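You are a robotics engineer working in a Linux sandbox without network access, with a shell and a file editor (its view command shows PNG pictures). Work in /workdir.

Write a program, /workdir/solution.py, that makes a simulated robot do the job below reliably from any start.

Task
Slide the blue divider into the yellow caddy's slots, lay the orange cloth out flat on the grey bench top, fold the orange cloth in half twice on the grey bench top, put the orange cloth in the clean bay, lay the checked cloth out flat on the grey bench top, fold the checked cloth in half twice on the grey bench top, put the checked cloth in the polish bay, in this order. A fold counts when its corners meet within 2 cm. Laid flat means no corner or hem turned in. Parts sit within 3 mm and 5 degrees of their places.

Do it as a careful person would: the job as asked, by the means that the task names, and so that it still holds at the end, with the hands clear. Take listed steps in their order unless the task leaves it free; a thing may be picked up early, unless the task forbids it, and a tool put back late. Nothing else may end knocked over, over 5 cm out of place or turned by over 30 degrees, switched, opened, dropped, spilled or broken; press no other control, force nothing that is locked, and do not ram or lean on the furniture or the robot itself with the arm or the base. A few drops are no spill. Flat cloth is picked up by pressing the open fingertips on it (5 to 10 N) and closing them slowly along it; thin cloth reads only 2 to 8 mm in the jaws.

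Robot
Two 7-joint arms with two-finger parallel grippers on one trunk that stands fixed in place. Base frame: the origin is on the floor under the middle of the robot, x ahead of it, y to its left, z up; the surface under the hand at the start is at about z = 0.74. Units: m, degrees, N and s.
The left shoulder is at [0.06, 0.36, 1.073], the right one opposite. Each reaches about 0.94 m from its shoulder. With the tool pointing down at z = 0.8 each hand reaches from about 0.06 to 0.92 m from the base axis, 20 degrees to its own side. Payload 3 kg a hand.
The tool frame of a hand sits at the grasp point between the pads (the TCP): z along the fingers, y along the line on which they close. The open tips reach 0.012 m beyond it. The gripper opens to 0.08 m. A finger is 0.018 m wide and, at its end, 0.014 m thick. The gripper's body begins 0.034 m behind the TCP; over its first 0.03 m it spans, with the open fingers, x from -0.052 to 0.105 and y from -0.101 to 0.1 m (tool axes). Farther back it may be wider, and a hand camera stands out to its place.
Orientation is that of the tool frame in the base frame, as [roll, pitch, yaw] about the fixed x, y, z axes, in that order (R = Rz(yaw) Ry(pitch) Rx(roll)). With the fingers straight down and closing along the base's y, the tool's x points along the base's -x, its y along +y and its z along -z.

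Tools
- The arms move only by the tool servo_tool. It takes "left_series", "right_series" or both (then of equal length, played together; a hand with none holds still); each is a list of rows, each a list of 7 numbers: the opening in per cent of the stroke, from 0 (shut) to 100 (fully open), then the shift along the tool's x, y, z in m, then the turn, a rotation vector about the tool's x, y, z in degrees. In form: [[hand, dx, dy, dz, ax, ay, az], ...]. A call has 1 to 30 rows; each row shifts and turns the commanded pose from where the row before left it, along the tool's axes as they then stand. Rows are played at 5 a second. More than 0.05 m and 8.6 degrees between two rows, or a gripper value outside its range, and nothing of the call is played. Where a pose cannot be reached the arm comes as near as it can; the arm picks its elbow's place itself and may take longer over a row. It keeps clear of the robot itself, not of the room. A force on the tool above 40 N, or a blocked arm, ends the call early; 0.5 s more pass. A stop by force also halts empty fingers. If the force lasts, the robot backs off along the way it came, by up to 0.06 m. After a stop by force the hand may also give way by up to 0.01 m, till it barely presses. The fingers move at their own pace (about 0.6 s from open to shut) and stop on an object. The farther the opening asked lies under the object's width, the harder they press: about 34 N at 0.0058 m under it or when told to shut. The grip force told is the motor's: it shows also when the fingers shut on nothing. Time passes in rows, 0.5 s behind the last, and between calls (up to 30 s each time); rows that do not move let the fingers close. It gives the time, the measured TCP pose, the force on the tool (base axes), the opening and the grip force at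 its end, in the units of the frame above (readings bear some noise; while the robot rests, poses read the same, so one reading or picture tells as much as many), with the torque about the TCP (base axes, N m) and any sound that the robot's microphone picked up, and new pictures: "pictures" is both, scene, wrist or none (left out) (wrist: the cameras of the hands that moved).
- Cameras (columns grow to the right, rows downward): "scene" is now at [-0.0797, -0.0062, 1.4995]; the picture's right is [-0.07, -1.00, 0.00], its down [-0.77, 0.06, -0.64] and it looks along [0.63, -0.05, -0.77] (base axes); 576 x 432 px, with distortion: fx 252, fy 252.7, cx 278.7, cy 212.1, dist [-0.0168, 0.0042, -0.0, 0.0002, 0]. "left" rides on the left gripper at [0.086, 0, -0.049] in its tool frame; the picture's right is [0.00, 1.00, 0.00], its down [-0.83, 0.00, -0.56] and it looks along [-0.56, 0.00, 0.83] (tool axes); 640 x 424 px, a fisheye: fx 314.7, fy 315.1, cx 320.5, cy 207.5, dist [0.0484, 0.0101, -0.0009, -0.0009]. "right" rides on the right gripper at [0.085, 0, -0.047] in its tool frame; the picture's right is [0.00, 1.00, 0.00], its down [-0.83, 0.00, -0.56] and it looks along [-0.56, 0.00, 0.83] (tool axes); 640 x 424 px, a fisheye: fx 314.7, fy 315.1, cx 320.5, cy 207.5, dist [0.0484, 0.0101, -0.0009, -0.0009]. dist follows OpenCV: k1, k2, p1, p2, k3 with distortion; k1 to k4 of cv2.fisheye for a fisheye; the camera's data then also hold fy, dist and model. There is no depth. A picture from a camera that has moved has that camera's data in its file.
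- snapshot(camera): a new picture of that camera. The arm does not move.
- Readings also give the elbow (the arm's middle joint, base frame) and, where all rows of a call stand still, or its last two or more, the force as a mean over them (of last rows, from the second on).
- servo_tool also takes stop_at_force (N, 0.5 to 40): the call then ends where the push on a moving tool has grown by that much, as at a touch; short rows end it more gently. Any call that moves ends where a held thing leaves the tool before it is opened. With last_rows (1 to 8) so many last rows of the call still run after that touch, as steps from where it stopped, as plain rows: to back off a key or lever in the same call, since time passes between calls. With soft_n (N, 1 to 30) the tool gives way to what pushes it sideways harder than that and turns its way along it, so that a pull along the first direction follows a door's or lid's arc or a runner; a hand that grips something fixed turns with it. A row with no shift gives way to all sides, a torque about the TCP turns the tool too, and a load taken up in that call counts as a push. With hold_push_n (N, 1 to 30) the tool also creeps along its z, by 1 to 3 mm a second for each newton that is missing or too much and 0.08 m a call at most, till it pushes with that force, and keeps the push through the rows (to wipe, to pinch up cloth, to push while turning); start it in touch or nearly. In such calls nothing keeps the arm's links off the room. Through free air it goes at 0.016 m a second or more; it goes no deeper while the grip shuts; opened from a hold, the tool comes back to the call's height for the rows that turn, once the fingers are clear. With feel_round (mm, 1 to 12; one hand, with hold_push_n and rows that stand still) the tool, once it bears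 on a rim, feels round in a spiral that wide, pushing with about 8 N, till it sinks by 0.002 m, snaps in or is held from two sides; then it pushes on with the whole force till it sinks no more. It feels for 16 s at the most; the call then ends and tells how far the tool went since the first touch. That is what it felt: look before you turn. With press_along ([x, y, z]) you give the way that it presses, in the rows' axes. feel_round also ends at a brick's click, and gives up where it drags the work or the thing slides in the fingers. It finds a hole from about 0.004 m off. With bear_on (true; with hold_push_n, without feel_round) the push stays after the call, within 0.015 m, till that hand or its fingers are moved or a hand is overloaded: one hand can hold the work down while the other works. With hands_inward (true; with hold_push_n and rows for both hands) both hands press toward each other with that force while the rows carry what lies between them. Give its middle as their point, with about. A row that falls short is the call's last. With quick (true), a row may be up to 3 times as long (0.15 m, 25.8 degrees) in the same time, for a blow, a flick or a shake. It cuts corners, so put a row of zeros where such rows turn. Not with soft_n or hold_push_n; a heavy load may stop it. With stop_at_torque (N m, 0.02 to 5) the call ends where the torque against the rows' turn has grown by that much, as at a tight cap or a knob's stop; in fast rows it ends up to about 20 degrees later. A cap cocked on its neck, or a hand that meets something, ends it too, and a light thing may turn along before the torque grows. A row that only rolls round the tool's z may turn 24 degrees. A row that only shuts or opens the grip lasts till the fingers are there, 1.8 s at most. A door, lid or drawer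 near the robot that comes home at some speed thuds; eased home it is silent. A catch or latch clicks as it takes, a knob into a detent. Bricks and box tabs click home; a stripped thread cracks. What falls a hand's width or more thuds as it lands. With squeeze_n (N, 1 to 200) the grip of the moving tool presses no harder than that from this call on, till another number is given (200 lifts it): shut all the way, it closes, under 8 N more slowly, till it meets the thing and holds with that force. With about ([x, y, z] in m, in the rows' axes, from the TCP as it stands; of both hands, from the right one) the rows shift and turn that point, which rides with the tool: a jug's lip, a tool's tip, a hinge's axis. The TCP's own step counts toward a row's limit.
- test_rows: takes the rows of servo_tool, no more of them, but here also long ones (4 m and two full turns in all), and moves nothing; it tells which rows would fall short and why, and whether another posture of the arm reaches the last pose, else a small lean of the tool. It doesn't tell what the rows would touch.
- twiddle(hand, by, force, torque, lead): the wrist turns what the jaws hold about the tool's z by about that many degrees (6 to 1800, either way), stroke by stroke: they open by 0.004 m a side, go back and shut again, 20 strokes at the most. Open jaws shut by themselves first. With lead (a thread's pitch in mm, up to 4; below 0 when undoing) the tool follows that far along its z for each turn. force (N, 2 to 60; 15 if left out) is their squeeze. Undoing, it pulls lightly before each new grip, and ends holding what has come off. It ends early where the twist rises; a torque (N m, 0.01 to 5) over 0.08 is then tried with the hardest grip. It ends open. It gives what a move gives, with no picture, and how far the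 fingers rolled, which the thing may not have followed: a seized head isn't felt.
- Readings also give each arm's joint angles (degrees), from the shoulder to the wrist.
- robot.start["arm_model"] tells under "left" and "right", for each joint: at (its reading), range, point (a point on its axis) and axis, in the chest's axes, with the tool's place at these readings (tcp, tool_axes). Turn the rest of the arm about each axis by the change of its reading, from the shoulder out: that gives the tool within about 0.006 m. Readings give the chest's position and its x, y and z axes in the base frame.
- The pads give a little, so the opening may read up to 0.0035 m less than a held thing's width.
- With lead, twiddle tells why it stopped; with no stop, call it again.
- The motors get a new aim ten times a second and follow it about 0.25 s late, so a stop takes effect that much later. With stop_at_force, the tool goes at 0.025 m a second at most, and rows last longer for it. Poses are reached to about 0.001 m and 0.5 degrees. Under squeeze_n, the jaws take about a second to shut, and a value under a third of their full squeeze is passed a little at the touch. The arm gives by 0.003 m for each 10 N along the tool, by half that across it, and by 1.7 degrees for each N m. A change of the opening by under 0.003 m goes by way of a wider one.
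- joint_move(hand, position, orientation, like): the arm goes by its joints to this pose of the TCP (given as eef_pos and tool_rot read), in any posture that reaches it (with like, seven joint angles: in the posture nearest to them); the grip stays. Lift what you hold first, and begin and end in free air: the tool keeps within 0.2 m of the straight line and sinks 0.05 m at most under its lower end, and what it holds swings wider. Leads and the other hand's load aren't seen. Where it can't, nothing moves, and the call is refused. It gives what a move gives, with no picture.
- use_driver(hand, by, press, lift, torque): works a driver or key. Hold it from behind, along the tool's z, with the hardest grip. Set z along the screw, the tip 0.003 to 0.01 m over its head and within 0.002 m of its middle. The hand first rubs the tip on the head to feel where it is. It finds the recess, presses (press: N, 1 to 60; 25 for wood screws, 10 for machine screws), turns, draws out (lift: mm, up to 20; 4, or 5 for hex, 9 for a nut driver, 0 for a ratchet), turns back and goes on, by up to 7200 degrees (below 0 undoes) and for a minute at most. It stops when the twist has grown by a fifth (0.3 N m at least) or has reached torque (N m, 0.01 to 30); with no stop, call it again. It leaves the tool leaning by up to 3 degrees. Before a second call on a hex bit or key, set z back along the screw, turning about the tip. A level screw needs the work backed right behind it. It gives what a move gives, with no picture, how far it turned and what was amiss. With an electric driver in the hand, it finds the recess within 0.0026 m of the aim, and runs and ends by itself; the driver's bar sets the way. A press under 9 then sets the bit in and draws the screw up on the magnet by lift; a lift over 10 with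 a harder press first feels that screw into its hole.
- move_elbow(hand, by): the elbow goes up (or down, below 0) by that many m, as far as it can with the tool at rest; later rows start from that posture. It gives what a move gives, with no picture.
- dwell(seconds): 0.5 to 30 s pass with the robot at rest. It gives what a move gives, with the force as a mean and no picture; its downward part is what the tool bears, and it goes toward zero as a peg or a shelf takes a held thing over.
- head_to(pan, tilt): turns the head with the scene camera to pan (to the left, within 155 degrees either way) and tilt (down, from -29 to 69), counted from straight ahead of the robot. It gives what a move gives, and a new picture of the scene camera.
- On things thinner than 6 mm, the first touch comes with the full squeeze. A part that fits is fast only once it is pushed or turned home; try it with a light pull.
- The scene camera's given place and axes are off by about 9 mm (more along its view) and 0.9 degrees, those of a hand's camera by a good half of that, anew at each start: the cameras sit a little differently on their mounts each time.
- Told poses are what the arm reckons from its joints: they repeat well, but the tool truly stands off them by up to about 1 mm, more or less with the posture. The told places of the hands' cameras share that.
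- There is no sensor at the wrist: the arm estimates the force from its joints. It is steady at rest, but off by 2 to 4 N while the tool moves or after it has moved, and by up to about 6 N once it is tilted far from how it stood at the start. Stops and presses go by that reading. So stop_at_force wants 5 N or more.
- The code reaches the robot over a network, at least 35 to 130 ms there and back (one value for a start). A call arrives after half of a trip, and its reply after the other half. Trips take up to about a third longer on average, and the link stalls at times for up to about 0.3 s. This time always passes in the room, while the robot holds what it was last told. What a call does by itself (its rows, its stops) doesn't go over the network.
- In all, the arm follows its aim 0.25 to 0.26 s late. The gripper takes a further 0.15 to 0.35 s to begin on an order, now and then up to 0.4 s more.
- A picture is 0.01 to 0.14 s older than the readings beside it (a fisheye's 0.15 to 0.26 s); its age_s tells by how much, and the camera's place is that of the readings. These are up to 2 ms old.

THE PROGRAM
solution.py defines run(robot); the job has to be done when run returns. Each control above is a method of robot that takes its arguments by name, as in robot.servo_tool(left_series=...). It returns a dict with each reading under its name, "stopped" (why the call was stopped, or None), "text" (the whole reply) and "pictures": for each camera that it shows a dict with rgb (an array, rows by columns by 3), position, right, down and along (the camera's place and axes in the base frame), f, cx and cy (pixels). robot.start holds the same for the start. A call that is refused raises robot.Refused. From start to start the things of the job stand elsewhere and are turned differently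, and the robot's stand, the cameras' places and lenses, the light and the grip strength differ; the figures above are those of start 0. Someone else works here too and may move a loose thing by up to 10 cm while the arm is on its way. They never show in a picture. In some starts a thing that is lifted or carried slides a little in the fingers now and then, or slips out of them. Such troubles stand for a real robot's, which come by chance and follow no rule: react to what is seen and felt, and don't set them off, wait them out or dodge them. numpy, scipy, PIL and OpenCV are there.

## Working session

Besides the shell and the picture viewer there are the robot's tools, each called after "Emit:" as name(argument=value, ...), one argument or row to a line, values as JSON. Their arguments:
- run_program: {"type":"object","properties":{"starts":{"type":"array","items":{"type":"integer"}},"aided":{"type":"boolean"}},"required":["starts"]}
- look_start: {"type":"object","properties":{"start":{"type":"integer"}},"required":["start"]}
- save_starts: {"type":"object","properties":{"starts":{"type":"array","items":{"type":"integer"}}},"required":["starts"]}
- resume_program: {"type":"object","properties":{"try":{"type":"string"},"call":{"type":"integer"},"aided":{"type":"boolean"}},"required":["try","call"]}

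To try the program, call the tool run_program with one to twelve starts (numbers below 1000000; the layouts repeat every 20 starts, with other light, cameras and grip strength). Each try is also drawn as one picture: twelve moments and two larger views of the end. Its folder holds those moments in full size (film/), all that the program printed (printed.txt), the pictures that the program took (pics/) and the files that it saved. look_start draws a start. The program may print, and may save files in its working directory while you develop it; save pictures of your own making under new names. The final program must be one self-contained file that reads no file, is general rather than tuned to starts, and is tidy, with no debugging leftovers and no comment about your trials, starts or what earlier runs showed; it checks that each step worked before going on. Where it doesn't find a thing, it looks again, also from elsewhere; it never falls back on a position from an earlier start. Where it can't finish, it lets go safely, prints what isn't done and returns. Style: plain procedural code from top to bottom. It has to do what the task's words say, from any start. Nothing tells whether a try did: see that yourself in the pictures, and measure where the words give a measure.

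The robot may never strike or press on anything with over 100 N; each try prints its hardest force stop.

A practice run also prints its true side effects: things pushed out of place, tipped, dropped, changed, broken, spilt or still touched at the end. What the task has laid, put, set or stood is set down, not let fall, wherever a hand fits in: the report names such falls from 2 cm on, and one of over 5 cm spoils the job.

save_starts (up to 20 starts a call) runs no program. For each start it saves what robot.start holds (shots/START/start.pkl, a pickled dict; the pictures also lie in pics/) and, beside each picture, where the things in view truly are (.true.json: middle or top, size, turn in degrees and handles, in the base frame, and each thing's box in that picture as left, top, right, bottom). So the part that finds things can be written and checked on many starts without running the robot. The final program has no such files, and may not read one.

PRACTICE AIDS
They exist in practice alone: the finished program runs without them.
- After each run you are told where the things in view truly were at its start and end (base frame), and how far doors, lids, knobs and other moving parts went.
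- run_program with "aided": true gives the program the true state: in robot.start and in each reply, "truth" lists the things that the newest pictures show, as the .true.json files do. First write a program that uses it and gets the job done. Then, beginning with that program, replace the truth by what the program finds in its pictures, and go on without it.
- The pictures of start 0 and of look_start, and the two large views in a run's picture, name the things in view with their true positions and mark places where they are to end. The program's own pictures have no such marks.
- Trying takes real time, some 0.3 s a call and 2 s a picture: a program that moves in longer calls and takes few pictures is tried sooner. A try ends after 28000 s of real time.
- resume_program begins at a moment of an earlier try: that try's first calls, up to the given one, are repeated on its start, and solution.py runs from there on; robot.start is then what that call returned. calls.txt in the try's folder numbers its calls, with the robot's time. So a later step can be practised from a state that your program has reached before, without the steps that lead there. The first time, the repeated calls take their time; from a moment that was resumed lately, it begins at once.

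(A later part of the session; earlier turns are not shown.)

```bash
cd /workdir && for k in 0 11 10; do echo "=== $k"; grep -n "" runs/007_start$k/log.txt | sed -n '1,45p' | cut -c1-230; done
```

```text
=== 0
1:labels 5.81
2:survey 0.13 [0.4754 0.2498 0.0746] true [0.475, 0.25, 0.767] front 0.245 wall -0.544 {'clean': np.float32(0.095), 'polish': np.float32(-0.095)} [ 4.8  1.1  0.1  0.3  0.3 -0.4] [ -1.6   1.7 -15.7   0.5   0.1   0. ]
3:divider found 0.12 [0.4887 0.4215 0.7794] 19.7 ([0.489, 0.421, 0.78], -70.0, 0)
4:divider near 0.33 [0.4892 0.4219 0.7797] 19.4 ([0.489, 0.421, 0.78], -70.0, 0)
5:held 0.23 caddy [0.4754 0.2498 0.0746] div [0.4894 0.4222 0.8095] [-0.0227  0.0002  0.0181] [-89.7   1.7  -0.1] ([0.488, 0.421, 0.815], -70.0, 0)
6:held 0.24 caddy [0.4754 0.2498 0.0746] div [0.49   0.4224 0.8644] [-0.0233  0.0001  0.0214] [-89.7   2.2  -0.2] ([0.488, 0.421, 0.873], -70.0, 2)
7:held 0.27 caddy [ 0.4752  0.2495 -0.0005] div [0.4749 0.2502 0.8718] [-0.0228  0.0001  0.0172] [-89.9   0.7  -0.1] ([0.475, 0.252, 0.876], -180.0, 2)
8:held 0.3 caddy [ 0.476   0.2495 -0.0984] div [0.4754 0.247  0.8391] [-0.0253  0.0001  0.0203] [-90.1  -0.1   0.1] ([0.475, 0.251, 0.847], 180.0, 1)
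9:held 0.36 caddy [ 0.4776  0.2497 -0.2796] div [0.4758 0.2456 0.8284] [-0.029   0.0001  0.0248] [-90.5  -1.8   0.6] ([0.476, 0.253, 0.841], 180.0, 0)
10:aimed [ 0.0002 -0.0008  0.0006  0.0712] #29 t=42(82) | L [0.4774, 0.2787, 0.8575] F[-0.9, -0.6, -0.5] w3.5 elb -0.35
11:held 0.35 caddy [ 0.4776  0.2497 -0.2796] div [0.4784 0.2528 0.8223] [-0.0258  0.0001  0.0186] [-90.4  -1.3   0.6] ([0.478, 0.257, 0.828], 179.0, 2)
12:blocked #31 t=44(89) | L [0.4783, 0.278, 0.8417] F[0.4, -1.0, 0.1] w3.5 elb -0.35
13:held 0.31 caddy [ 0.4783  0.2497 -0.3698] div [0.4781 0.2488 0.8474] [-0.0297  0.0001  0.0235] [-90.7  -2.8   1. ] ([0.478, 0.257, 0.858], 179.0, 2)
14:held 0.37 caddy [ 0.4773  0.2495 -0.3949] div [0.4783 0.2509 0.8453] [-0.0289  0.0001  0.0202] [-90.7  -3.1   1.3] ([0.478, 0.258, 0.853], 179.0, 3)
15:held 0.34 caddy [ 0.4771  0.2495 -0.4366] div [0.4772 0.249  0.8343] [-0.0287  0.0001  0.0189] [-90.8  -3.5   1.5] ([0.477, 0.256, 0.841], 179.0, 3)
16:aimed [-3.000e-04  2.000e-04  4.000e-04  3.176e-01] #38 t=53(112) | L [0.4771, 0.2768, 0.8527] F[-1.2, -0.4, 0.2] w3.5 elb -0.35
17:blocked #39 t=55(117) | L [0.4771, 0.277, 0.8379] F[-0.3, -0.5, 0.8] w3.5 elb -0.35
18:held 0.29 caddy [ 0.4769  0.2492 -0.4403] div [0.4764 0.2497 0.8534] [-0.0288  0.0002  0.0181] [-90.8  -3.9   1.7] ([0.476, 0.257, 0.859], 179.0, 4)
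19:held 0.3 caddy [ 0.4768  0.2494 -0.4425] div [0.4784 0.2492 0.8437] [-0.028   0.0002  0.0168] [-90.8  -4.    1.8] ([0.478, 0.256, 0.848], 179.0, 4)
20:held 0.33 caddy [ 0.4766  0.2498 -0.3736] div [0.4772 0.2507 0.8323] [-0.0279  0.0002  0.0166] [-90.7  -3.9   1.9] ([0.477, 0.257, 0.837], 179.0, 5)
21:aimed [-5.000e-04  1.000e-04 -6.000e-04  3.336e-01] #46 t=64(138) | L [0.4777, 0.2763, 0.8515] F[-0.1, 0.4, -0.3] w3.5 elb -0.35
22:blocked #47 t=66(143) | L [0.4781, 0.276, 0.8376] F[-0.8, -1.3, 1.0] w3.5 elb -0.35
23:held 0.28 caddy [ 0.4767  0.2495 -0.4181] div [0.4785 0.2497 0.8525] [-0.0278  0.0002  0.0155] [-90.8  -3.9   2. ] ([0.478, 0.256, 0.856], 179.0, 4)
24:held 0.3 caddy [ 0.4764  0.2493 -0.454 ] div [0.4754 0.2496 0.8433] [-0.0281  0.0003  0.0156] [-90.8  -4.1   2. ] ([0.475, 0.256, 0.847], 179.0, 4)
25:held 0.46 caddy [ 0.4752  0.2496 -0.1391] div [0.4755 0.2555 0.8385] [-0.0211  0.0005  0.0098] [-90.1  -0.2   1.8] ([0.475, 0.256, 0.836], 179.0, 5)
26:aimed [-3.000e-04 -5.000e-04 -2.000e-04 -3.422e-01] #54 t=74(164) | L [0.4738, 0.2711, 0.8426] F[-0.3, -0.1, 0.1] w3.5 elb -0.35
27:held 0.48 caddy [ 0.4752  0.2496 -0.1391] div [0.4742 0.2434 0.8094] [-0.0269  0.0002  0.0155] [-90.3  -3.1   1.7] ([0.474, 0.249, 0.812], 180.0, 2)
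28:blocked #56 t=77(169) | L [0.4736, 0.2702, 0.8251] F[-0.2, -0.6, 1.8] w3.5 elb -0.35
29:held 0.29 caddy [ 0.4765  0.2496 -0.3774] div [0.4738 0.2427 0.854 ] [-0.0275  0.0002  0.0156] [-90.7  -3.6   1.7] ([0.474, 0.249, 0.857], 180.0, 2)
30:held 0.31 caddy [ 0.4766  0.2497 -0.4175] div [0.4764 0.2504 0.8414] [-0.0278  0.0002  0.0166] [-90.8  -3.8   1.9] ([0.476, 0.257, 0.846], 179.0, 4)
31:held 0.52 caddy [ 0.4752  0.2494 -0.0726] div [0.4769 0.2579 0.8393] [-0.0212  0.0004  0.0105] [-90.    0.1   1.6] ([0.477, 0.258, 0.837], 180.0, 4)
32:aimed [ 3.000e-04 -4.000e-04 -0.000e+00  3.629e-01] #63 t=85(186) | L [0.4742, 0.2725, 0.843] F[0.8, 0.4, 0.7] w3.5 elb -0.35
33:held 0.39 caddy [ 0.4752  0.2494 -0.0726] div [0.4752 0.2453 0.8101] [-0.027   0.0002  0.0159] [-90.3  -3.1   1.6] ([0.475, 0.251, 0.813], -180.0, 1)
34:blocked #65 t=87(192) | L [0.4746, 0.2722, 0.826] F[0.4, -0.3, 1.1] w3.5 elb -0.35
35:held 0.26 caddy [ 0.4769  0.2496 -0.4063] div [0.4751 0.2443 0.8531] [-0.0278  0.0002  0.016 ] [-90.7  -3.7   1.7] ([0.475, 0.251, 0.857], -180.0, 1)
36:held 0.27 caddy [ 0.4766  0.2496 -0.3642] div [0.4776 0.2475 0.8423] [-0.0282  0.0002  0.0166] [-90.7  -3.9   1.8] ([0.477, 0.254, 0.847], 179.0, 4)
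37:held 0.29 caddy [ 0.4763  0.2497 -0.3708] div [0.4759 0.2484 0.8342] [-0.0272  0.0002  0.0154] [-90.7  -3.6   1.9] ([0.476, 0.254, 0.837], 179.0, 4)
38:aimed [ 0.     -0.0002 -0.0002 -0.001 ] #72 t=95(210) | L [0.4758, 0.2746, 0.8497] F[0.3, -0.7, 0.4] w3.5 elb -0.35
39:blocked #73 t=98(214) | L [0.4763, 0.2748, 0.837] F[0.3, 0.6, 0.7] w3.5 elb -0.35
40:held 0.27 caddy [ 0.4766  0.2495 -0.376 ] div [0.4763 0.2485 0.8519] [-0.0279  0.0002  0.0157] [-90.7  -3.9   1.9] ([0.476, 0.255, 0.855], 179.0, 5)
41:held 0.32 caddy [ 0.4761  0.2495 -0.4428] div [0.4783 0.2501 0.8432] [-0.0276  0.0002  0.0155] [-90.8  -3.8   2. ] ([0.478, 0.256, 0.846], 179.0, 4)
42:held 0.39 caddy [ 0.4759  0.2496 -0.3414] div [0.4782 0.2504 0.834 ] [-0.0262  0.0003  0.0142] [-90.6  -2.8   1.9] ([0.478, 0.255, 0.836], 179.0, 5)
43:aimed [-0.0004 -0.0006  0.0006 -0.1664] #80 t=106(235) | L [0.4777, 0.2756, 0.8474] F[0.4, -0.3, -1.4] w3.5 elb -0.35
44:blocked #81 t=108(237) | L [0.4783, 0.2751, 0.8382] F[-0.3, -0.7, -1.1] w3.5 elb -0.35
45:held 0.28 caddy [ 0.4768  0.2495 -0.4245] div [0.478  0.2473 0.8509] [-0.0279  0.0002  0.0156] [-90.8  -4.    2. ] ([0.478, 0.254, 0.854], 180.0, 4)
=== 11
1:labels 5.82
2:survey 0.15 [ 0.5752  0.2503 -0.2121] true [0.575, 0.25, 0.767] front 0.343 wall -0.544 {'clean': np.float32(0.095), 'polish': np.float32(-0.095)} [-5.9  3.6  3.6  0.3 -0.2  0.2] [-4.8  1.1 -4.   0.6  0.8  0.6]
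3:divider found 0.15 [0.5523 0.4379 0.7794] -4.0 ([0.551, 0.437, 0.78], -94.0, 0)
4:divider near 0.33 [0.5533 0.4371 0.7796] -3.9 ([0.551, 0.437, 0.78], -94.0, 0)
5:held 0.18 caddy [ 0.5752  0.2503 -0.2121] div [0.5529 0.4371 0.817 ] [-0.0212 -0.      0.0105] [-90.1  -0.2  -0.6] ([0.551, 0.438, 0.815], -94.0, 0)
6:held 3.36 caddy [ 0.5752  0.2503 -0.2121] div [0.5545 0.4368 0.8598] [-0.0236  0.0001  0.0185] [-90.   -0.   -0.6] ([0.551, 0.437, 0.866], -94.0, 1)
7:held 0.23 caddy [ 0.5701  0.2497 -0.3112] div [0.5756 0.2466 0.8549] [-0.0264  0.0003  0.0309] [-90.   -0.5  -0.5] ([0.575, 0.253, 0.873], -180.0, 1)
8:held 0.27 caddy [ 0.5702  0.2496 -0.407 ] div [0.5704 0.2503 0.8413] [-0.0268  0.0004  0.0322] [-90.1  -0.2  -0.3] ([0.57, 0.257, 0.861], 180.0, 1)
9:held 0.3 caddy [ 0.5702  0.2492 -0.4483] div [0.5701 0.2495 0.8298] [-0.0271  0.0004  0.0344] [-90.1   0.   -0.2] ([0.569, 0.256, 0.852], 180.0, 0)
10:aimed [ 0.0003  0.0003  0.     -0.0435] #29 t=42(82) | L [0.5697, 0.2761, 0.8668] F[0.2, 1.2, -0.2] w3.6 elb -0.34
11:held 0.46 caddy [ 0.5702  0.2492 -0.4483] div [0.5703 0.2496 0.8154] [-0.027   0.0004  0.0349] [-90.2   0.3  -0.1] ([0.57, 0.256, 0.837], 180.0, 0)
12:pushed #32 t=46(91) | L [0.5704, 0.2758, 0.8418] F[1.0, -0.5, 2.0] w3.6 elb -0.34
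13:blocked #32 t=46(91) | L [0.5704, 0.2758, 0.8418] F[1.0, -0.5, 2.0] w3.6 elb -0.34
14:held 0.29 caddy [ 0.5709  0.2492 -0.4862] div [0.5699 0.2503 0.8547] [-0.0263  0.0003  0.0324] [-90.3   0.5   0.1] ([0.569, 0.256, 0.874], 180.0, 0)
15:held 0.26 caddy [ 0.5698  0.2491 -0.5455] div [0.5714 0.2478 0.8403] [-0.0271  0.0004  0.0351] [-90.3   0.6   0.2] ([0.571, 0.255, 0.863], 180.0, 1)
16:held 0.32 caddy [ 0.5699  0.2491 -0.5781] div [0.5693 0.2488 0.8317] [-0.0269  0.0004  0.0359] [-90.4   0.9   0.5] ([0.568, 0.256, 0.855], 179.0, 1)
17:aimed [ 0.0002 -0.0009  0.0002 -0.0677] #39 t=55(115) | L [0.5692, 0.2775, 0.8677] F[1.9, 0.8, -0.7] w3.6 elb -0.34
18:held 0.48 caddy [ 0.5699  0.2491 -0.5781] div [0.5702 0.2486 0.8145] [-0.0268  0.0004  0.0361] [-90.5   1.3   0.5] ([0.569, 0.256, 0.838], 180.0, 1)
19:pushed #42 t=59(125) | L [0.5701, 0.2757, 0.842] F[1.1, 1.8, 2.1] w3.6 elb -0.34
20:blocked #42 t=59(125) | L [0.5701, 0.2757, 0.842] F[1.1, 1.8, 2.1] w3.6 elb -0.34
21:held 0.3 caddy [ 0.5705  0.2492 -0.5844] div [0.5694 0.2494 0.8539] [-0.0263  0.0004  0.0338] [-90.4   1.4   0.6] ([0.569, 0.256, 0.875], 180.0, 0)
22:held 0.24 caddy [ 0.57    0.2492 -0.5837] div [0.5717 0.2489 0.8427] [-0.0267  0.0004  0.0343] [-90.4   1.3   0.6] ([0.571, 0.256, 0.864], 179.0, 1)
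23:held 0.31 caddy [ 0.5695  0.2492 -0.6782] div [0.5714 0.2487 0.8303] [-0.0266  0.0004  0.0365] [-90.5   1.6   0.8] ([0.571, 0.256, 0.854], 180.0, 1)
24:aimed [-0.000e+00  2.000e-04  3.000e-04 -3.478e-01] #49 t=67(146) | L [0.5699, 0.2766, 0.8679] F[4.4, -0.2, -1.0] w3.6 elb -0.34
25:held 0.5 caddy [ 0.5695  0.2492 -0.6782] div [0.5705 0.2492 0.8148] [-0.0272  0.0004  0.0375] [-90.6   2.    0.9] ([0.569, 0.257, 0.839], 179.0, 1)
26:pushed #52 t=72(157) | L [0.5698, 0.2766, 0.8231] F[1.6, -1.6, 2.7] w3.6 elb -0.34
27:blocked #52 t=72(157) | L [0.5698, 0.2766, 0.8231] F[1.6, -1.6, 2.7] w3.6 elb -0.34
28:held 0.49 caddy [ 0.5726  0.2488 -1.169 ] div [0.5702 0.2604 0.8652] [-0.0168  0.0004  0.024 ] [-91.9  21.2   0.7] ([0.569, 0.262, 0.871], 179.0, 17)
29:held 0.24 caddy [ 0.5727  0.2485 -1.0774] div [0.572  0.2484 0.8432] [-0.0179  0.0004  0.0235] [-91.9  20.8   0.7] ([0.571, 0.252, 0.848], 178.0, 2)
30:held 0.25 caddy [ 0.5726  0.2487 -1.016 ] div [0.5709 0.2484 0.8333] [-0.018   0.0004  0.0235] [-91.8  20.5   0.6] ([0.57, 0.252, 0.838], 178.0, 2)
31:aimed [-0.0005  0.0003  0.0008 -0.2941] #59 t=81(179) | L [0.5722, 0.2735, 0.8474] F[0.7, 0.4, 1.0] w3.6 elb -0.34
32:blocked #60 t=83(182) | L [0.5718, 0.2733, 0.8406] F[-0.1, -1.5, -0.9] w3.6 elb -0.34
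33:held 0.22 caddy [ 0.5727  0.2485 -1.0054] div [0.5715 0.2494 0.8511] [-0.0169  0.0004  0.0245] [-91.9  21.6   0.7] ([0.571, 0.253, 0.856], 178.0, 0)
34:held 0.23 caddy [ 0.5729  0.2487 -0.9722] div [0.5732 0.2502 0.8427] [-0.0167  0.0004  0.0243] [-91.8  21.4   0.6] ([0.572, 0.253, 0.848], 178.0, 1)
35:held 0.26 caddy [ 0.5725  0.2489 -1.0069] div [0.573  0.2505 0.8325] [-0.0168  0.0004  0.0241] [-91.8  21.3   0.5] ([0.572, 0.254, 0.837], 178.0, 1)
36:aimed [ 0.0003 -0.      0.0001  0.0784] #67 t=91(200) | L [0.5724, 0.2748, 0.8487] F[2.5, 0.8, 1.1] w3.6 elb -0.34
37:blocked #68 t=93(204) | L [0.5731, 0.2754, 0.8408] F[0.6, -1.3, 0.6] w3.6 elb -0.34
38:held 0.22 caddy [ 0.5728  0.2489 -1.0126] div [0.5721 0.2506 0.8527] [-0.0166  0.0004  0.0244] [-91.8  22.    0.6] ([0.571, 0.254, 0.858], 178.0, 1)
39:held 0.23 caddy [ 0.5728  0.2488 -1.0003] div [0.5732 0.2477 0.8428] [-0.0164  0.0004  0.0237] [-91.8  22.    0.6] ([0.573, 0.251, 0.847], 179.0, 1)
40:held 0.23 caddy [ 0.573   0.249  -1.0334] div [0.5728 0.2467 0.8324] [-0.0166  0.0004  0.0238] [-91.8  22.1   0.5] ([0.572, 0.25, 0.837], 178.0, 1)
41:aimed [ 0.0004 -0.0002  0.0001  0.0783] #75 t=101(223) | L [0.5728, 0.2721, 0.8483] F[0.9, -0.4, 0.8] w3.6 elb -0.34
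42:held 0.31 caddy [ 0.573   0.249  -1.0334] div [0.5737 0.2449 0.8203] [-0.021   0.0005  0.0216] [-91.7  18.9   0.6] ([0.573, 0.251, 0.822], 178.0, 4)
43:blocked #77 t=103(229) | L [0.5739, 0.2725, 0.8323] F[0.7, 1.5, 4.4] w3.6 elb -0.34
44:held 0.23 caddy [ 0.5729  0.2491 -1.0541] div [0.5733 0.2474 0.8516] [-0.0181  0.0004  0.0216] [-91.9  19.7   0.8] ([0.573, 0.25, 0.855], 178.0, 4)
45:held 0.23 caddy [ 0.5725  0.2486 -1.0368] div [0.5745 0.2474 0.8427] [-0.0191  0.0004  0.0223] [-91.9  19.8   0.9] ([0.574, 0.251, 0.846], 178.0, 2)
=== 10
1:labels 5.9
2:survey 0.16 [ 0.4744  0.1493 -0.0827] true [0.475, 0.15, 0.767] front 0.244 wall -0.641 {'clean': np.float32(0.095), 'polish': np.float32(-0.095)} [ 2.9  2.1  3.2  0.1  0.3 -0.3] [ 3.2 -1.2  4.3 -0.1 -0.4  0.4]
3:divider found 0.12 [0.4885 0.3485 0.7794] 31.6 ([0.489, 0.349, 0.78], -58.0, 0)
4:divider near 0.27 [0.4888 0.3485 0.7795] 31.4 ([0.489, 0.349, 0.78], -58.0, 0)
5:held 0.58 caddy [ 0.4744  0.1493 -0.0827] div [0.4894 0.3489 0.811 ] [-0.023   0.0002  0.0167] [-90.1   1.   -0.3] ([0.489, 0.349, 0.815], -58.0, 1)
6:held 0.31 caddy [ 0.4744  0.1493 -0.0827] div [0.4895 0.3491 0.8656] [-0.0232  0.0002  0.0185] [-90.1   1.4  -0.4] ([0.489, 0.349, 0.871], -58.0, 1)
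7:held 0.18 caddy [ 0.4756  0.149  -0.0102] div [0.4743 0.148  0.8651] [-0.0246  0.0003  0.0201] [-90.    1.3  -0.4] ([0.474, 0.15, 0.873], -180.0, 2)
8:held 0.19 caddy [0.4756 0.1494 0.079 ] div [0.4754 0.1492 0.8415] [-0.0248  0.0003  0.0213] [-89.9   1.6  -0.4] ([0.475, 0.151, 0.85], 180.0, 1)
9:held 0.17 caddy [0.4757 0.1492 0.0296] div [0.4756 0.15   0.8329] [-0.0247  0.0003  0.0213] [-89.9   1.7  -0.5] ([0.476, 0.152, 0.842], 180.0, 1)
10:aimed [ 0.0004  0.0004  0.0007 -0.2129] #29 t=41(82) | L [0.4752, 0.1741, 0.8524] F[-2.6, 0.7, 0.5] w3.5 elb -0.36
11:held 0.12 caddy [0.4757 0.1492 0.0296] div [0.4765 0.1483 0.8156] [-0.0246  0.0003  0.0223] [-89.8   1.7  -0.4] ([0.477, 0.151, 0.825], -180.0, 3)
12:pushed #32 t=46(94) | L [0.4766, 0.1745, 0.8093] F[-1.5, 0.2, 1.6] w3.5 elb -0.36
13:blocked #32 t=46(94) | L [0.4766, 0.1745, 0.8093] F[-1.5, 0.2, 1.6] w3.5 elb -0.36
14:held 0.16 caddy [ 0.4758  0.1494 -0.1161] div [0.4766 0.1478 0.8573] [-0.0258  0.0002  0.0169] [-90.2 -12.7  -0.3] ([0.477, 0.149, 0.868], -179.0, 16)
15:held 0.13 caddy [ 0.4756  0.15   -0.037 ] div [0.4761 0.1495 0.8405] [-0.0255  0.0002  0.0187] [-90.1 -12.1  -0.3] ([0.476, 0.148, 0.853], 180.0, 2)
16:held 0.13 caddy [ 0.4757  0.1498 -0.0516] div [0.4757 0.1498 0.8338] [-0.0255  0.0002  0.0175] [-90.1 -12.3  -0.2] ([0.476, 0.148, 0.845], -180.0, 2)
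17:aimed [ 0.0002 -0.0003  0.0003 -0.0659] #39 t=53(111) | L [0.4754, 0.1713, 0.8547] F[-1.3, 1.3, -1.0] w3.5 elb -0.36
18:held 0.08 caddy [ 0.4757  0.1498 -0.0516] div [0.4753 0.1496 0.8182] [-0.0252  0.0002  0.0152] [-90.1 -13.2  -0.2] ([0.475, 0.149, 0.827], -180.0, 2)
19:pushed #42 t=58(122) | L [0.4761, 0.1706, 0.8194] F[-2.6, 1.6, 1.2] w3.5 elb -0.36
20:blocked #42 t=58(122) | L [0.4761, 0.1706, 0.8194] F[-2.6, 1.6, 1.2] w3.5 elb -0.36
21:held 0.12 caddy [ 0.4754  0.15   -0.0523] div [0.4759 0.1472 0.8568] [-0.0254  0.0002  0.0104] [-90.  -19.    0.1] ([0.476, 0.146, 0.865], -180.0, 9)
22:held 0.12 caddy [ 0.4754  0.1501 -0.054 ] div [0.4766 0.1493 0.8442] [-0.0254  0.0002  0.0085] [-89.9 -20.5   0.2] ([0.477, 0.148, 0.85], -180.0, 3)
23:held 0.13 caddy [ 0.4749  0.1499 -0.0451] div [0.4765 0.1501 0.8315] [-0.0255  0.0002  0.0089] [-89.9 -20.2   0.1] ([0.477, 0.149, 0.838], -180.0, 2)
24:aimed [ 0.0003 -0.0005 -0.0003 -0.0279] #49 t=64(136) | L [0.4753, 0.1712, 0.85] F[-1.7, 0.2, 0.3] w3.5 elb -0.36
25:held 0.08 caddy [ 0.4749  0.1499 -0.0451] div [0.4762 0.1493 0.8187] [-0.0255  0.0002  0.0078] [-89.9 -20.7   0.2] ([0.476, 0.148, 0.824], -180.0, 3)
26:pushed #52 t=68(144) | L [0.4759, 0.1703, 0.8322] F[-3.4, -0.3, 0.2] w3.5 elb -0.36
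27:blocked #52 t=68(144) | L [0.4759, 0.1703, 0.8322] F[-3.4, -0.3, 0.2] w3.5 elb -0.36
28:held 0.11 caddy [ 0.4753  0.1502 -0.054 ] div [0.4764 0.1492 0.853 ] [-0.0251  0.0002  0.0087] [-89.9 -20.3   0.1] ([0.476, 0.148, 0.859], -180.0, 4)
29:held 0.14 caddy [ 0.4753  0.1497 -0.0409] div [0.4741 0.1504 0.8418] [-0.0257  0.0002  0.0093] [-89.9 -20.2   0.1] ([0.474, 0.149, 0.848], 180.0, 2)
30:held 0.13 caddy [ 0.4751  0.1502 -0.0631] div [0.4741 0.1495 0.8327] [-0.0251  0.0002  0.0089] [-90.  -20.3   0.1] ([0.474, 0.148, 0.839], -180.0, 2)
31:aimed [-0.0003 -0.0002 -0.0001 -0.0543] #59 t=74(158) | L [0.4741, 0.1709, 0.8497] F[-0.3, -1.0, -1.7] w3.5 elb -0.36
32:blocked #60 t=77(163) | L [0.4747, 0.1701, 0.8354] F[-1.7, 1.6, 1.1] w3.5 elb -0.36
33:held 0.12 caddy [ 0.4751  0.15   -0.0464] div [0.4741 0.1493 0.852 ] [-0.0254  0.0002  0.0088] [-90.  -20.5   0.1] ([0.474, 0.148, 0.858], -180.0, 2)
34:held 0.13 caddy [ 0.4751  0.15   -0.0834] div [0.475  0.1514 0.8432] [-0.0254  0.0002  0.0079] [-90.  -20.9   0.1] ([0.475, 0.15, 0.849], -180.0, 2)
35:held 0.13 caddy [ 0.475   0.1501 -0.0567] div [0.475  0.1515 0.832 ] [-0.0252  0.0002  0.0085] [-90.  -20.5   0.1] ([0.475, 0.15, 0.838], -179.0, 2)
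36:aimed [-0.0005  0.      0.0002  0.0392] #67 t=83(178) | L [0.4752, 0.1722, 0.8491] F[-0.2, 0.9, -0.5] w3.5 elb -0.36
37:held 0.11 caddy [ 0.475   0.1501 -0.0567] div [0.4748 0.1516 0.8157] [-0.025   0.0002  0.0088] [-90.  -20.4   0.1] ([0.475, 0.15, 0.822], -180.0, 2)
38:pushed #70 t=89(188) | L [0.4747, 0.172, 0.7914] F[-2.3, -0.7, 3.6] w3.5 elb -0.36
39:seated 0.14 [ 0.0006 -0.0008 -0.0011] 1.2 ([0.475, 0.149, 0.778], -180.0, 0)
40:divider done True
41:look01 #78 t=101(206) elb -0.36
42:    seen che [[694, -403, 744], [683, -292, 743], [630, -243, 744], [603, -416, 745]] open 0.27 top 0.796 sides [112, 72, 175, 92]
43:touch #81 t=108(222) | R [0.6386, -0.3551, 0.7571] F[-3.1, 0.7, 7.7] w60.1 elb -0.37
44:pinch #82 t=111(236) | R [0.6392, -0.3554, 0.7577] F[-1.3, 0.2, 7.9] w4.9 elb -0.37
45:look02 #87 t=120(263) elb -0.34
```

```bash
cd /workdir && for k in 1 3 5; do echo "=== $k"; sed -n '/divider done/,$p' runs/007_start$k/log.txt | cut -c1-330; done
```

```text
=== 1
divider done True
look01 #38 t=54(108) elb -0.30
    seen ora [[489, -289, 741], [450, -206, 741], [538, -183, 741], [585, -351, 741]] open 0.3 top 0.792 sides [92, 91, 174, 114]
touch #41 t=61(126) | R [0.5119, -0.2707, 0.7565] F[-0.1, 1.0, 5.9] w59.9 elb -0.33
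pinch #42 t=66(147) | R [0.5123, -0.2709, 0.7566] F[-0.2, 0.2, 7.4] w6.2 elb -0.33
   SHORT [[0.001, 0.001, 0.0, 0.0, 0.2, 0.0], [0.062, 0.063, 0.001, 0.1, 0.2, 0.1]] head pan, tilt: [-2.6, 47.4]
look02 #49 t=77(185) elb -0.29
    seen che [[794, -303, 744], [783, -192, 743], [730, -143, 744], [703, -316, 745]] open 0.27 top 0.796 sides [112, 72, 175, 92]
   STOP call 50 stopped in row 17 (right hand): the arm was blocked (forearm on something outside); the commanded pose is now the measured one
   SHORT [[0.012, 0.022, 0.077, 2.471, 1.5, 0.7], [0.002, 0.006, 0.086, 3.629, 2.5, 0.3]] stopped in row 17 (right hand): the arm was blocked (forearm on something outside); the commanded pose is now the measured one
   STOP call 51 stopped in row 3 (right hand): the arm was blocked (forearm on something outside); the commanded pose is now the measured one
   SHORT [[0.005, 0.017, 0.079, 2.271, 0.9, 0.4], [0.0, 0.009, 0.086, 1.829, 1.8, 0.9]] stopped in row 3 (right hand): the arm was blocked (forearm on something outside); the commanded pose is now the measured one
   SHORT [[0.025, 0.062, 0.016, 6.7, 2.9, 0.1], [0.003, 0.008, 0.041, 11.1, 6.6, 0.1]] stops so far: 2
look03 #53 t=89(200) elb -0.31
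    seen che [[794, -303, 744], [783, -192, 743], [730, -143, 744], [703, -316, 745]] open 0.27 top 0.796 sides [112, 72, 175, 92]
state share 0.27 corners [179. 146.  28.  96.] sides 165 true [176. 170.  63. 166.] rect [0.143 0.197] open 0.27
   SHORT [[0.016, 0.04, 0.011, 4.4, 2.2, 0.1], [0.003, 0.008, 0.041, 11.1, 6.6, 0.1]] stops so far: 2
look04 #55 t=91(203) elb -0.31
    seen che [[794, -303, 744], [783, -192, 743], [730, -143, 744], [703, -316, 745]] open 0.27 top 0.796 sides [112, 72, 175, 92]
state share 0.27 corners [180. 147.  27.  97.] sides 166 true [177. 170.  61. 165.] rect [0.142 0.197] open 0.27
end #55 t=91(203) | L [0.5714, 0.3086, 0.991] F[0.2, 0.6, 0.2] w79.7 | R [0.7354, -0.2455, 1.1289] F[-0.8, 0.5, 0.3] w79.7 elb -0.31
=== 3
divider done True
look01 #38 t=54(105) elb -0.30
    seen ora [[488, -289, 741], [450, -206, 741], [538, -183, 741], [585, -351, 741]] open 0.3 top 0.792 sides [91, 91, 174, 115]
touch #41 t=61(123) | R [0.5125, -0.2711, 0.7556] F[0.2, 0.4, 5.5] w59.8 elb -0.34
pinch #42 t=64(135) | R [0.5137, -0.2702, 0.7566] F[2.3, 0.3, 7.6] w4.3 elb -0.34
   SHORT [[0.0, 0.0, 0.0, 0.1, 0.1, 0.1], [0.062, 0.065, 0.001, 0.1, 0.0, 0.1]] head pan, tilt: [-3.4, 46.5]
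   SHORT [[0.0, 0.0, 0.0, 0.1, 0.1, 0.1], [0.062, 0.063, 0.0, 0.1, 0.0, 0.1]] head pan, tilt: [-3.4, 46.5]
look02 #51 t=76(170) elb -0.29
    seen che [[794, -304, 744], [783, -193, 743], [730, -143, 744], [703, -317, 745]] open 0.27 top 0.796 sides [112, 73, 176, 92]
   STOP call 52 stopped in row 17 (right hand): the arm was blocked; the commanded pose is now the measured one
   SHORT [[0.011, 0.021, 0.077, 2.32, 0.9, 0.8], [0.001, 0.01, 0.087, 3.08, 2.3, 0.5]] stopped in row 17 (right hand): the arm was blocked; the commanded pose is now the measured one
   STOP call 53 stopped in row 3 (right hand): the arm was blocked (forearm on something outside); the commanded pose is now the measured one
   SHORT [[0.008, 0.012, 0.074, 1.02, 0.6, 0.3], [0.001, 0.005, 0.078, 1.18, 1.2, 0.4]] stopped in row 3 (right hand): the arm was blocked (forearm on something outside); the commanded pose is now the measured one
   STOP call 54 stopped in row 2 (right hand): the arm was blocked; the commanded pose is now the measured one
   SHORT [[0.178, 0.498, 0.142, 52.8, 24.5, 0.1], [0.023, 0.063, 0.309, 80.0, 47.8, 0.3]] stopped in row 2 (right hand): the arm was blocked; the commanded pose is now the measured one
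look03 #55 t=84(180) elb -0.42
    seen che [[794, -304, 744], [783, -193, 743], [730, -143, 744], [703, -317, 745]] open 0.27 top 0.796 sides [112, 73, 176, 92]
state share 0.37 corners [156. 109.  21.  82.] sides 150 true [182. 163.  51. 173.] rect [0.165 0.255] open 0.27
   SHORT [[0.023, 0.062, 0.016, 6.8, 2.6, 0.1], [0.004, 0.015, 0.045, 12.3, 7.4, 0.0]] stops so far: 3
look04 #57 t=89(188) elb -0.30
    seen che [[794, -304, 744], [783, -193, 743], [730, -143, 744], [703, -317, 745]] open 0.27 top 0.796 sides [112, 73, 176, 92]
state share 0.27 corners [180. 146.  28.  95.] sides 166 true [178. 173.  59. 161.] rect [0.144 0.197] open 0.27
end #57 t=89(188) | L [0.5766, 0.2884, 0.9857] F[-0.8, 0.5, -0.2] w79.5 | R [0.7351, -0.2206, 1.1255] F[1.0, 0.0, -0.2] w80.0 elb -0.30
=== 5
divider done True
look01 #38 t=55(108) elb -0.31
    seen ora [[439, -289, 741], [400, -206, 741], [488, -183, 741], [535, -351, 741]] open 0.3 top 0.792 sides [92, 91, 174, 114]
touch #41 t=62(129) | R [0.4623, -0.2717, 0.7558] F[-0.8, -0.8, 4.4] w59.8 elb -0.33
pinch #42 t=65(146) | R [0.4633, -0.2707, 0.7569] F[0.4, 0.8, 8.0] w4.4 elb -0.33
   SHORT [[0.0, 0.0, 0.0, 0.0, 0.1, 0.1], [0.056, 0.041, 0.001, 0.1, 0.0, 0.2]] head pan, tilt: [-3.5, 49.7]
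look02 #49 t=77(181) elb -0.30
    seen che [[744, -303, 744], [733, -192, 743], [680, -143, 744], [653, -316, 745]] open 0.27 top 0.796 sides [112, 72, 175, 92]
   STOP call 50 stopped in row 19 (right hand): the arm was blocked (forearm on something outside); the commanded pose is now the measured one
   SHORT [[0.006, 0.007, 0.072, 0.771, 0.8, 0.8], [0.0, 0.006, 0.075, 0.829, 0.6, 0.1]] stopped in row 19 (right hand): the arm was blocked (forearm on something outside); the commanded pose is now the measured one
   STOP call 51 stopped in row 5 (right hand): the arm was blocked; the commanded pose is now the measured one
   SHORT [[0.001, 0.001, 0.064, 0.129, 0.1, 0.1], [0.001, 0.0, 0.067, 0.029, 0.1, 0.1]] stopped in row 5 (right hand): the arm was blocked; the commanded pose is now the measured one
   STOP call 52 stopped in row 2 (right hand): the arm was blocked; the commanded pose is now the measured one
   SHORT [[0.186, 0.509, 0.148, 54.1, 25.2, 0.7], [0.072, 0.066, 0.319, 81.2, 49.2, 0.1]] stopped in row 2 (right hand): the arm was blocked; the commanded pose is now the measured one
look03 #53 t=85(191) elb -0.42
    seen che [[744, -303, 744], [733, -192, 743], [680, -143, 744], [653, -316, 745]] open 0.27 top 0.796 sides [112, 72, 175, 92]
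state share 0.39 corners [158. 103.  20.  73.] sides 150 true [185. 165.  46. 168.] rect [0.17  0.267] open 0.27
   SHORT [[0.025, 0.065, 0.017, 6.7, 2.6, 0.0], [0.009, 0.015, 0.042, 11.2, 6.6, 0.1]] stops so far: 3
look04 #55 t=90(199) elb -0.30
    seen che [[744, -303, 744], [733, -192, 743], [680, -143, 744], [653, -316, 745]] open 0.27 top 0.796 sides [112, 72, 175, 92]
state share 0.26 corners [181. 147.  27.  94.] sides 168 true [178. 171.  60. 163.] rect [0.142 0.197] open 0.27
end #55 t=90(199) | L [0.5298, 0.2843, 0.9847] F[0.6, -1.4, 0.0] w79.6 | R [0.7292, -0.2151, 1.1283] F[0.3, 0.4, 0.6] w79.9 elb -0.30
```

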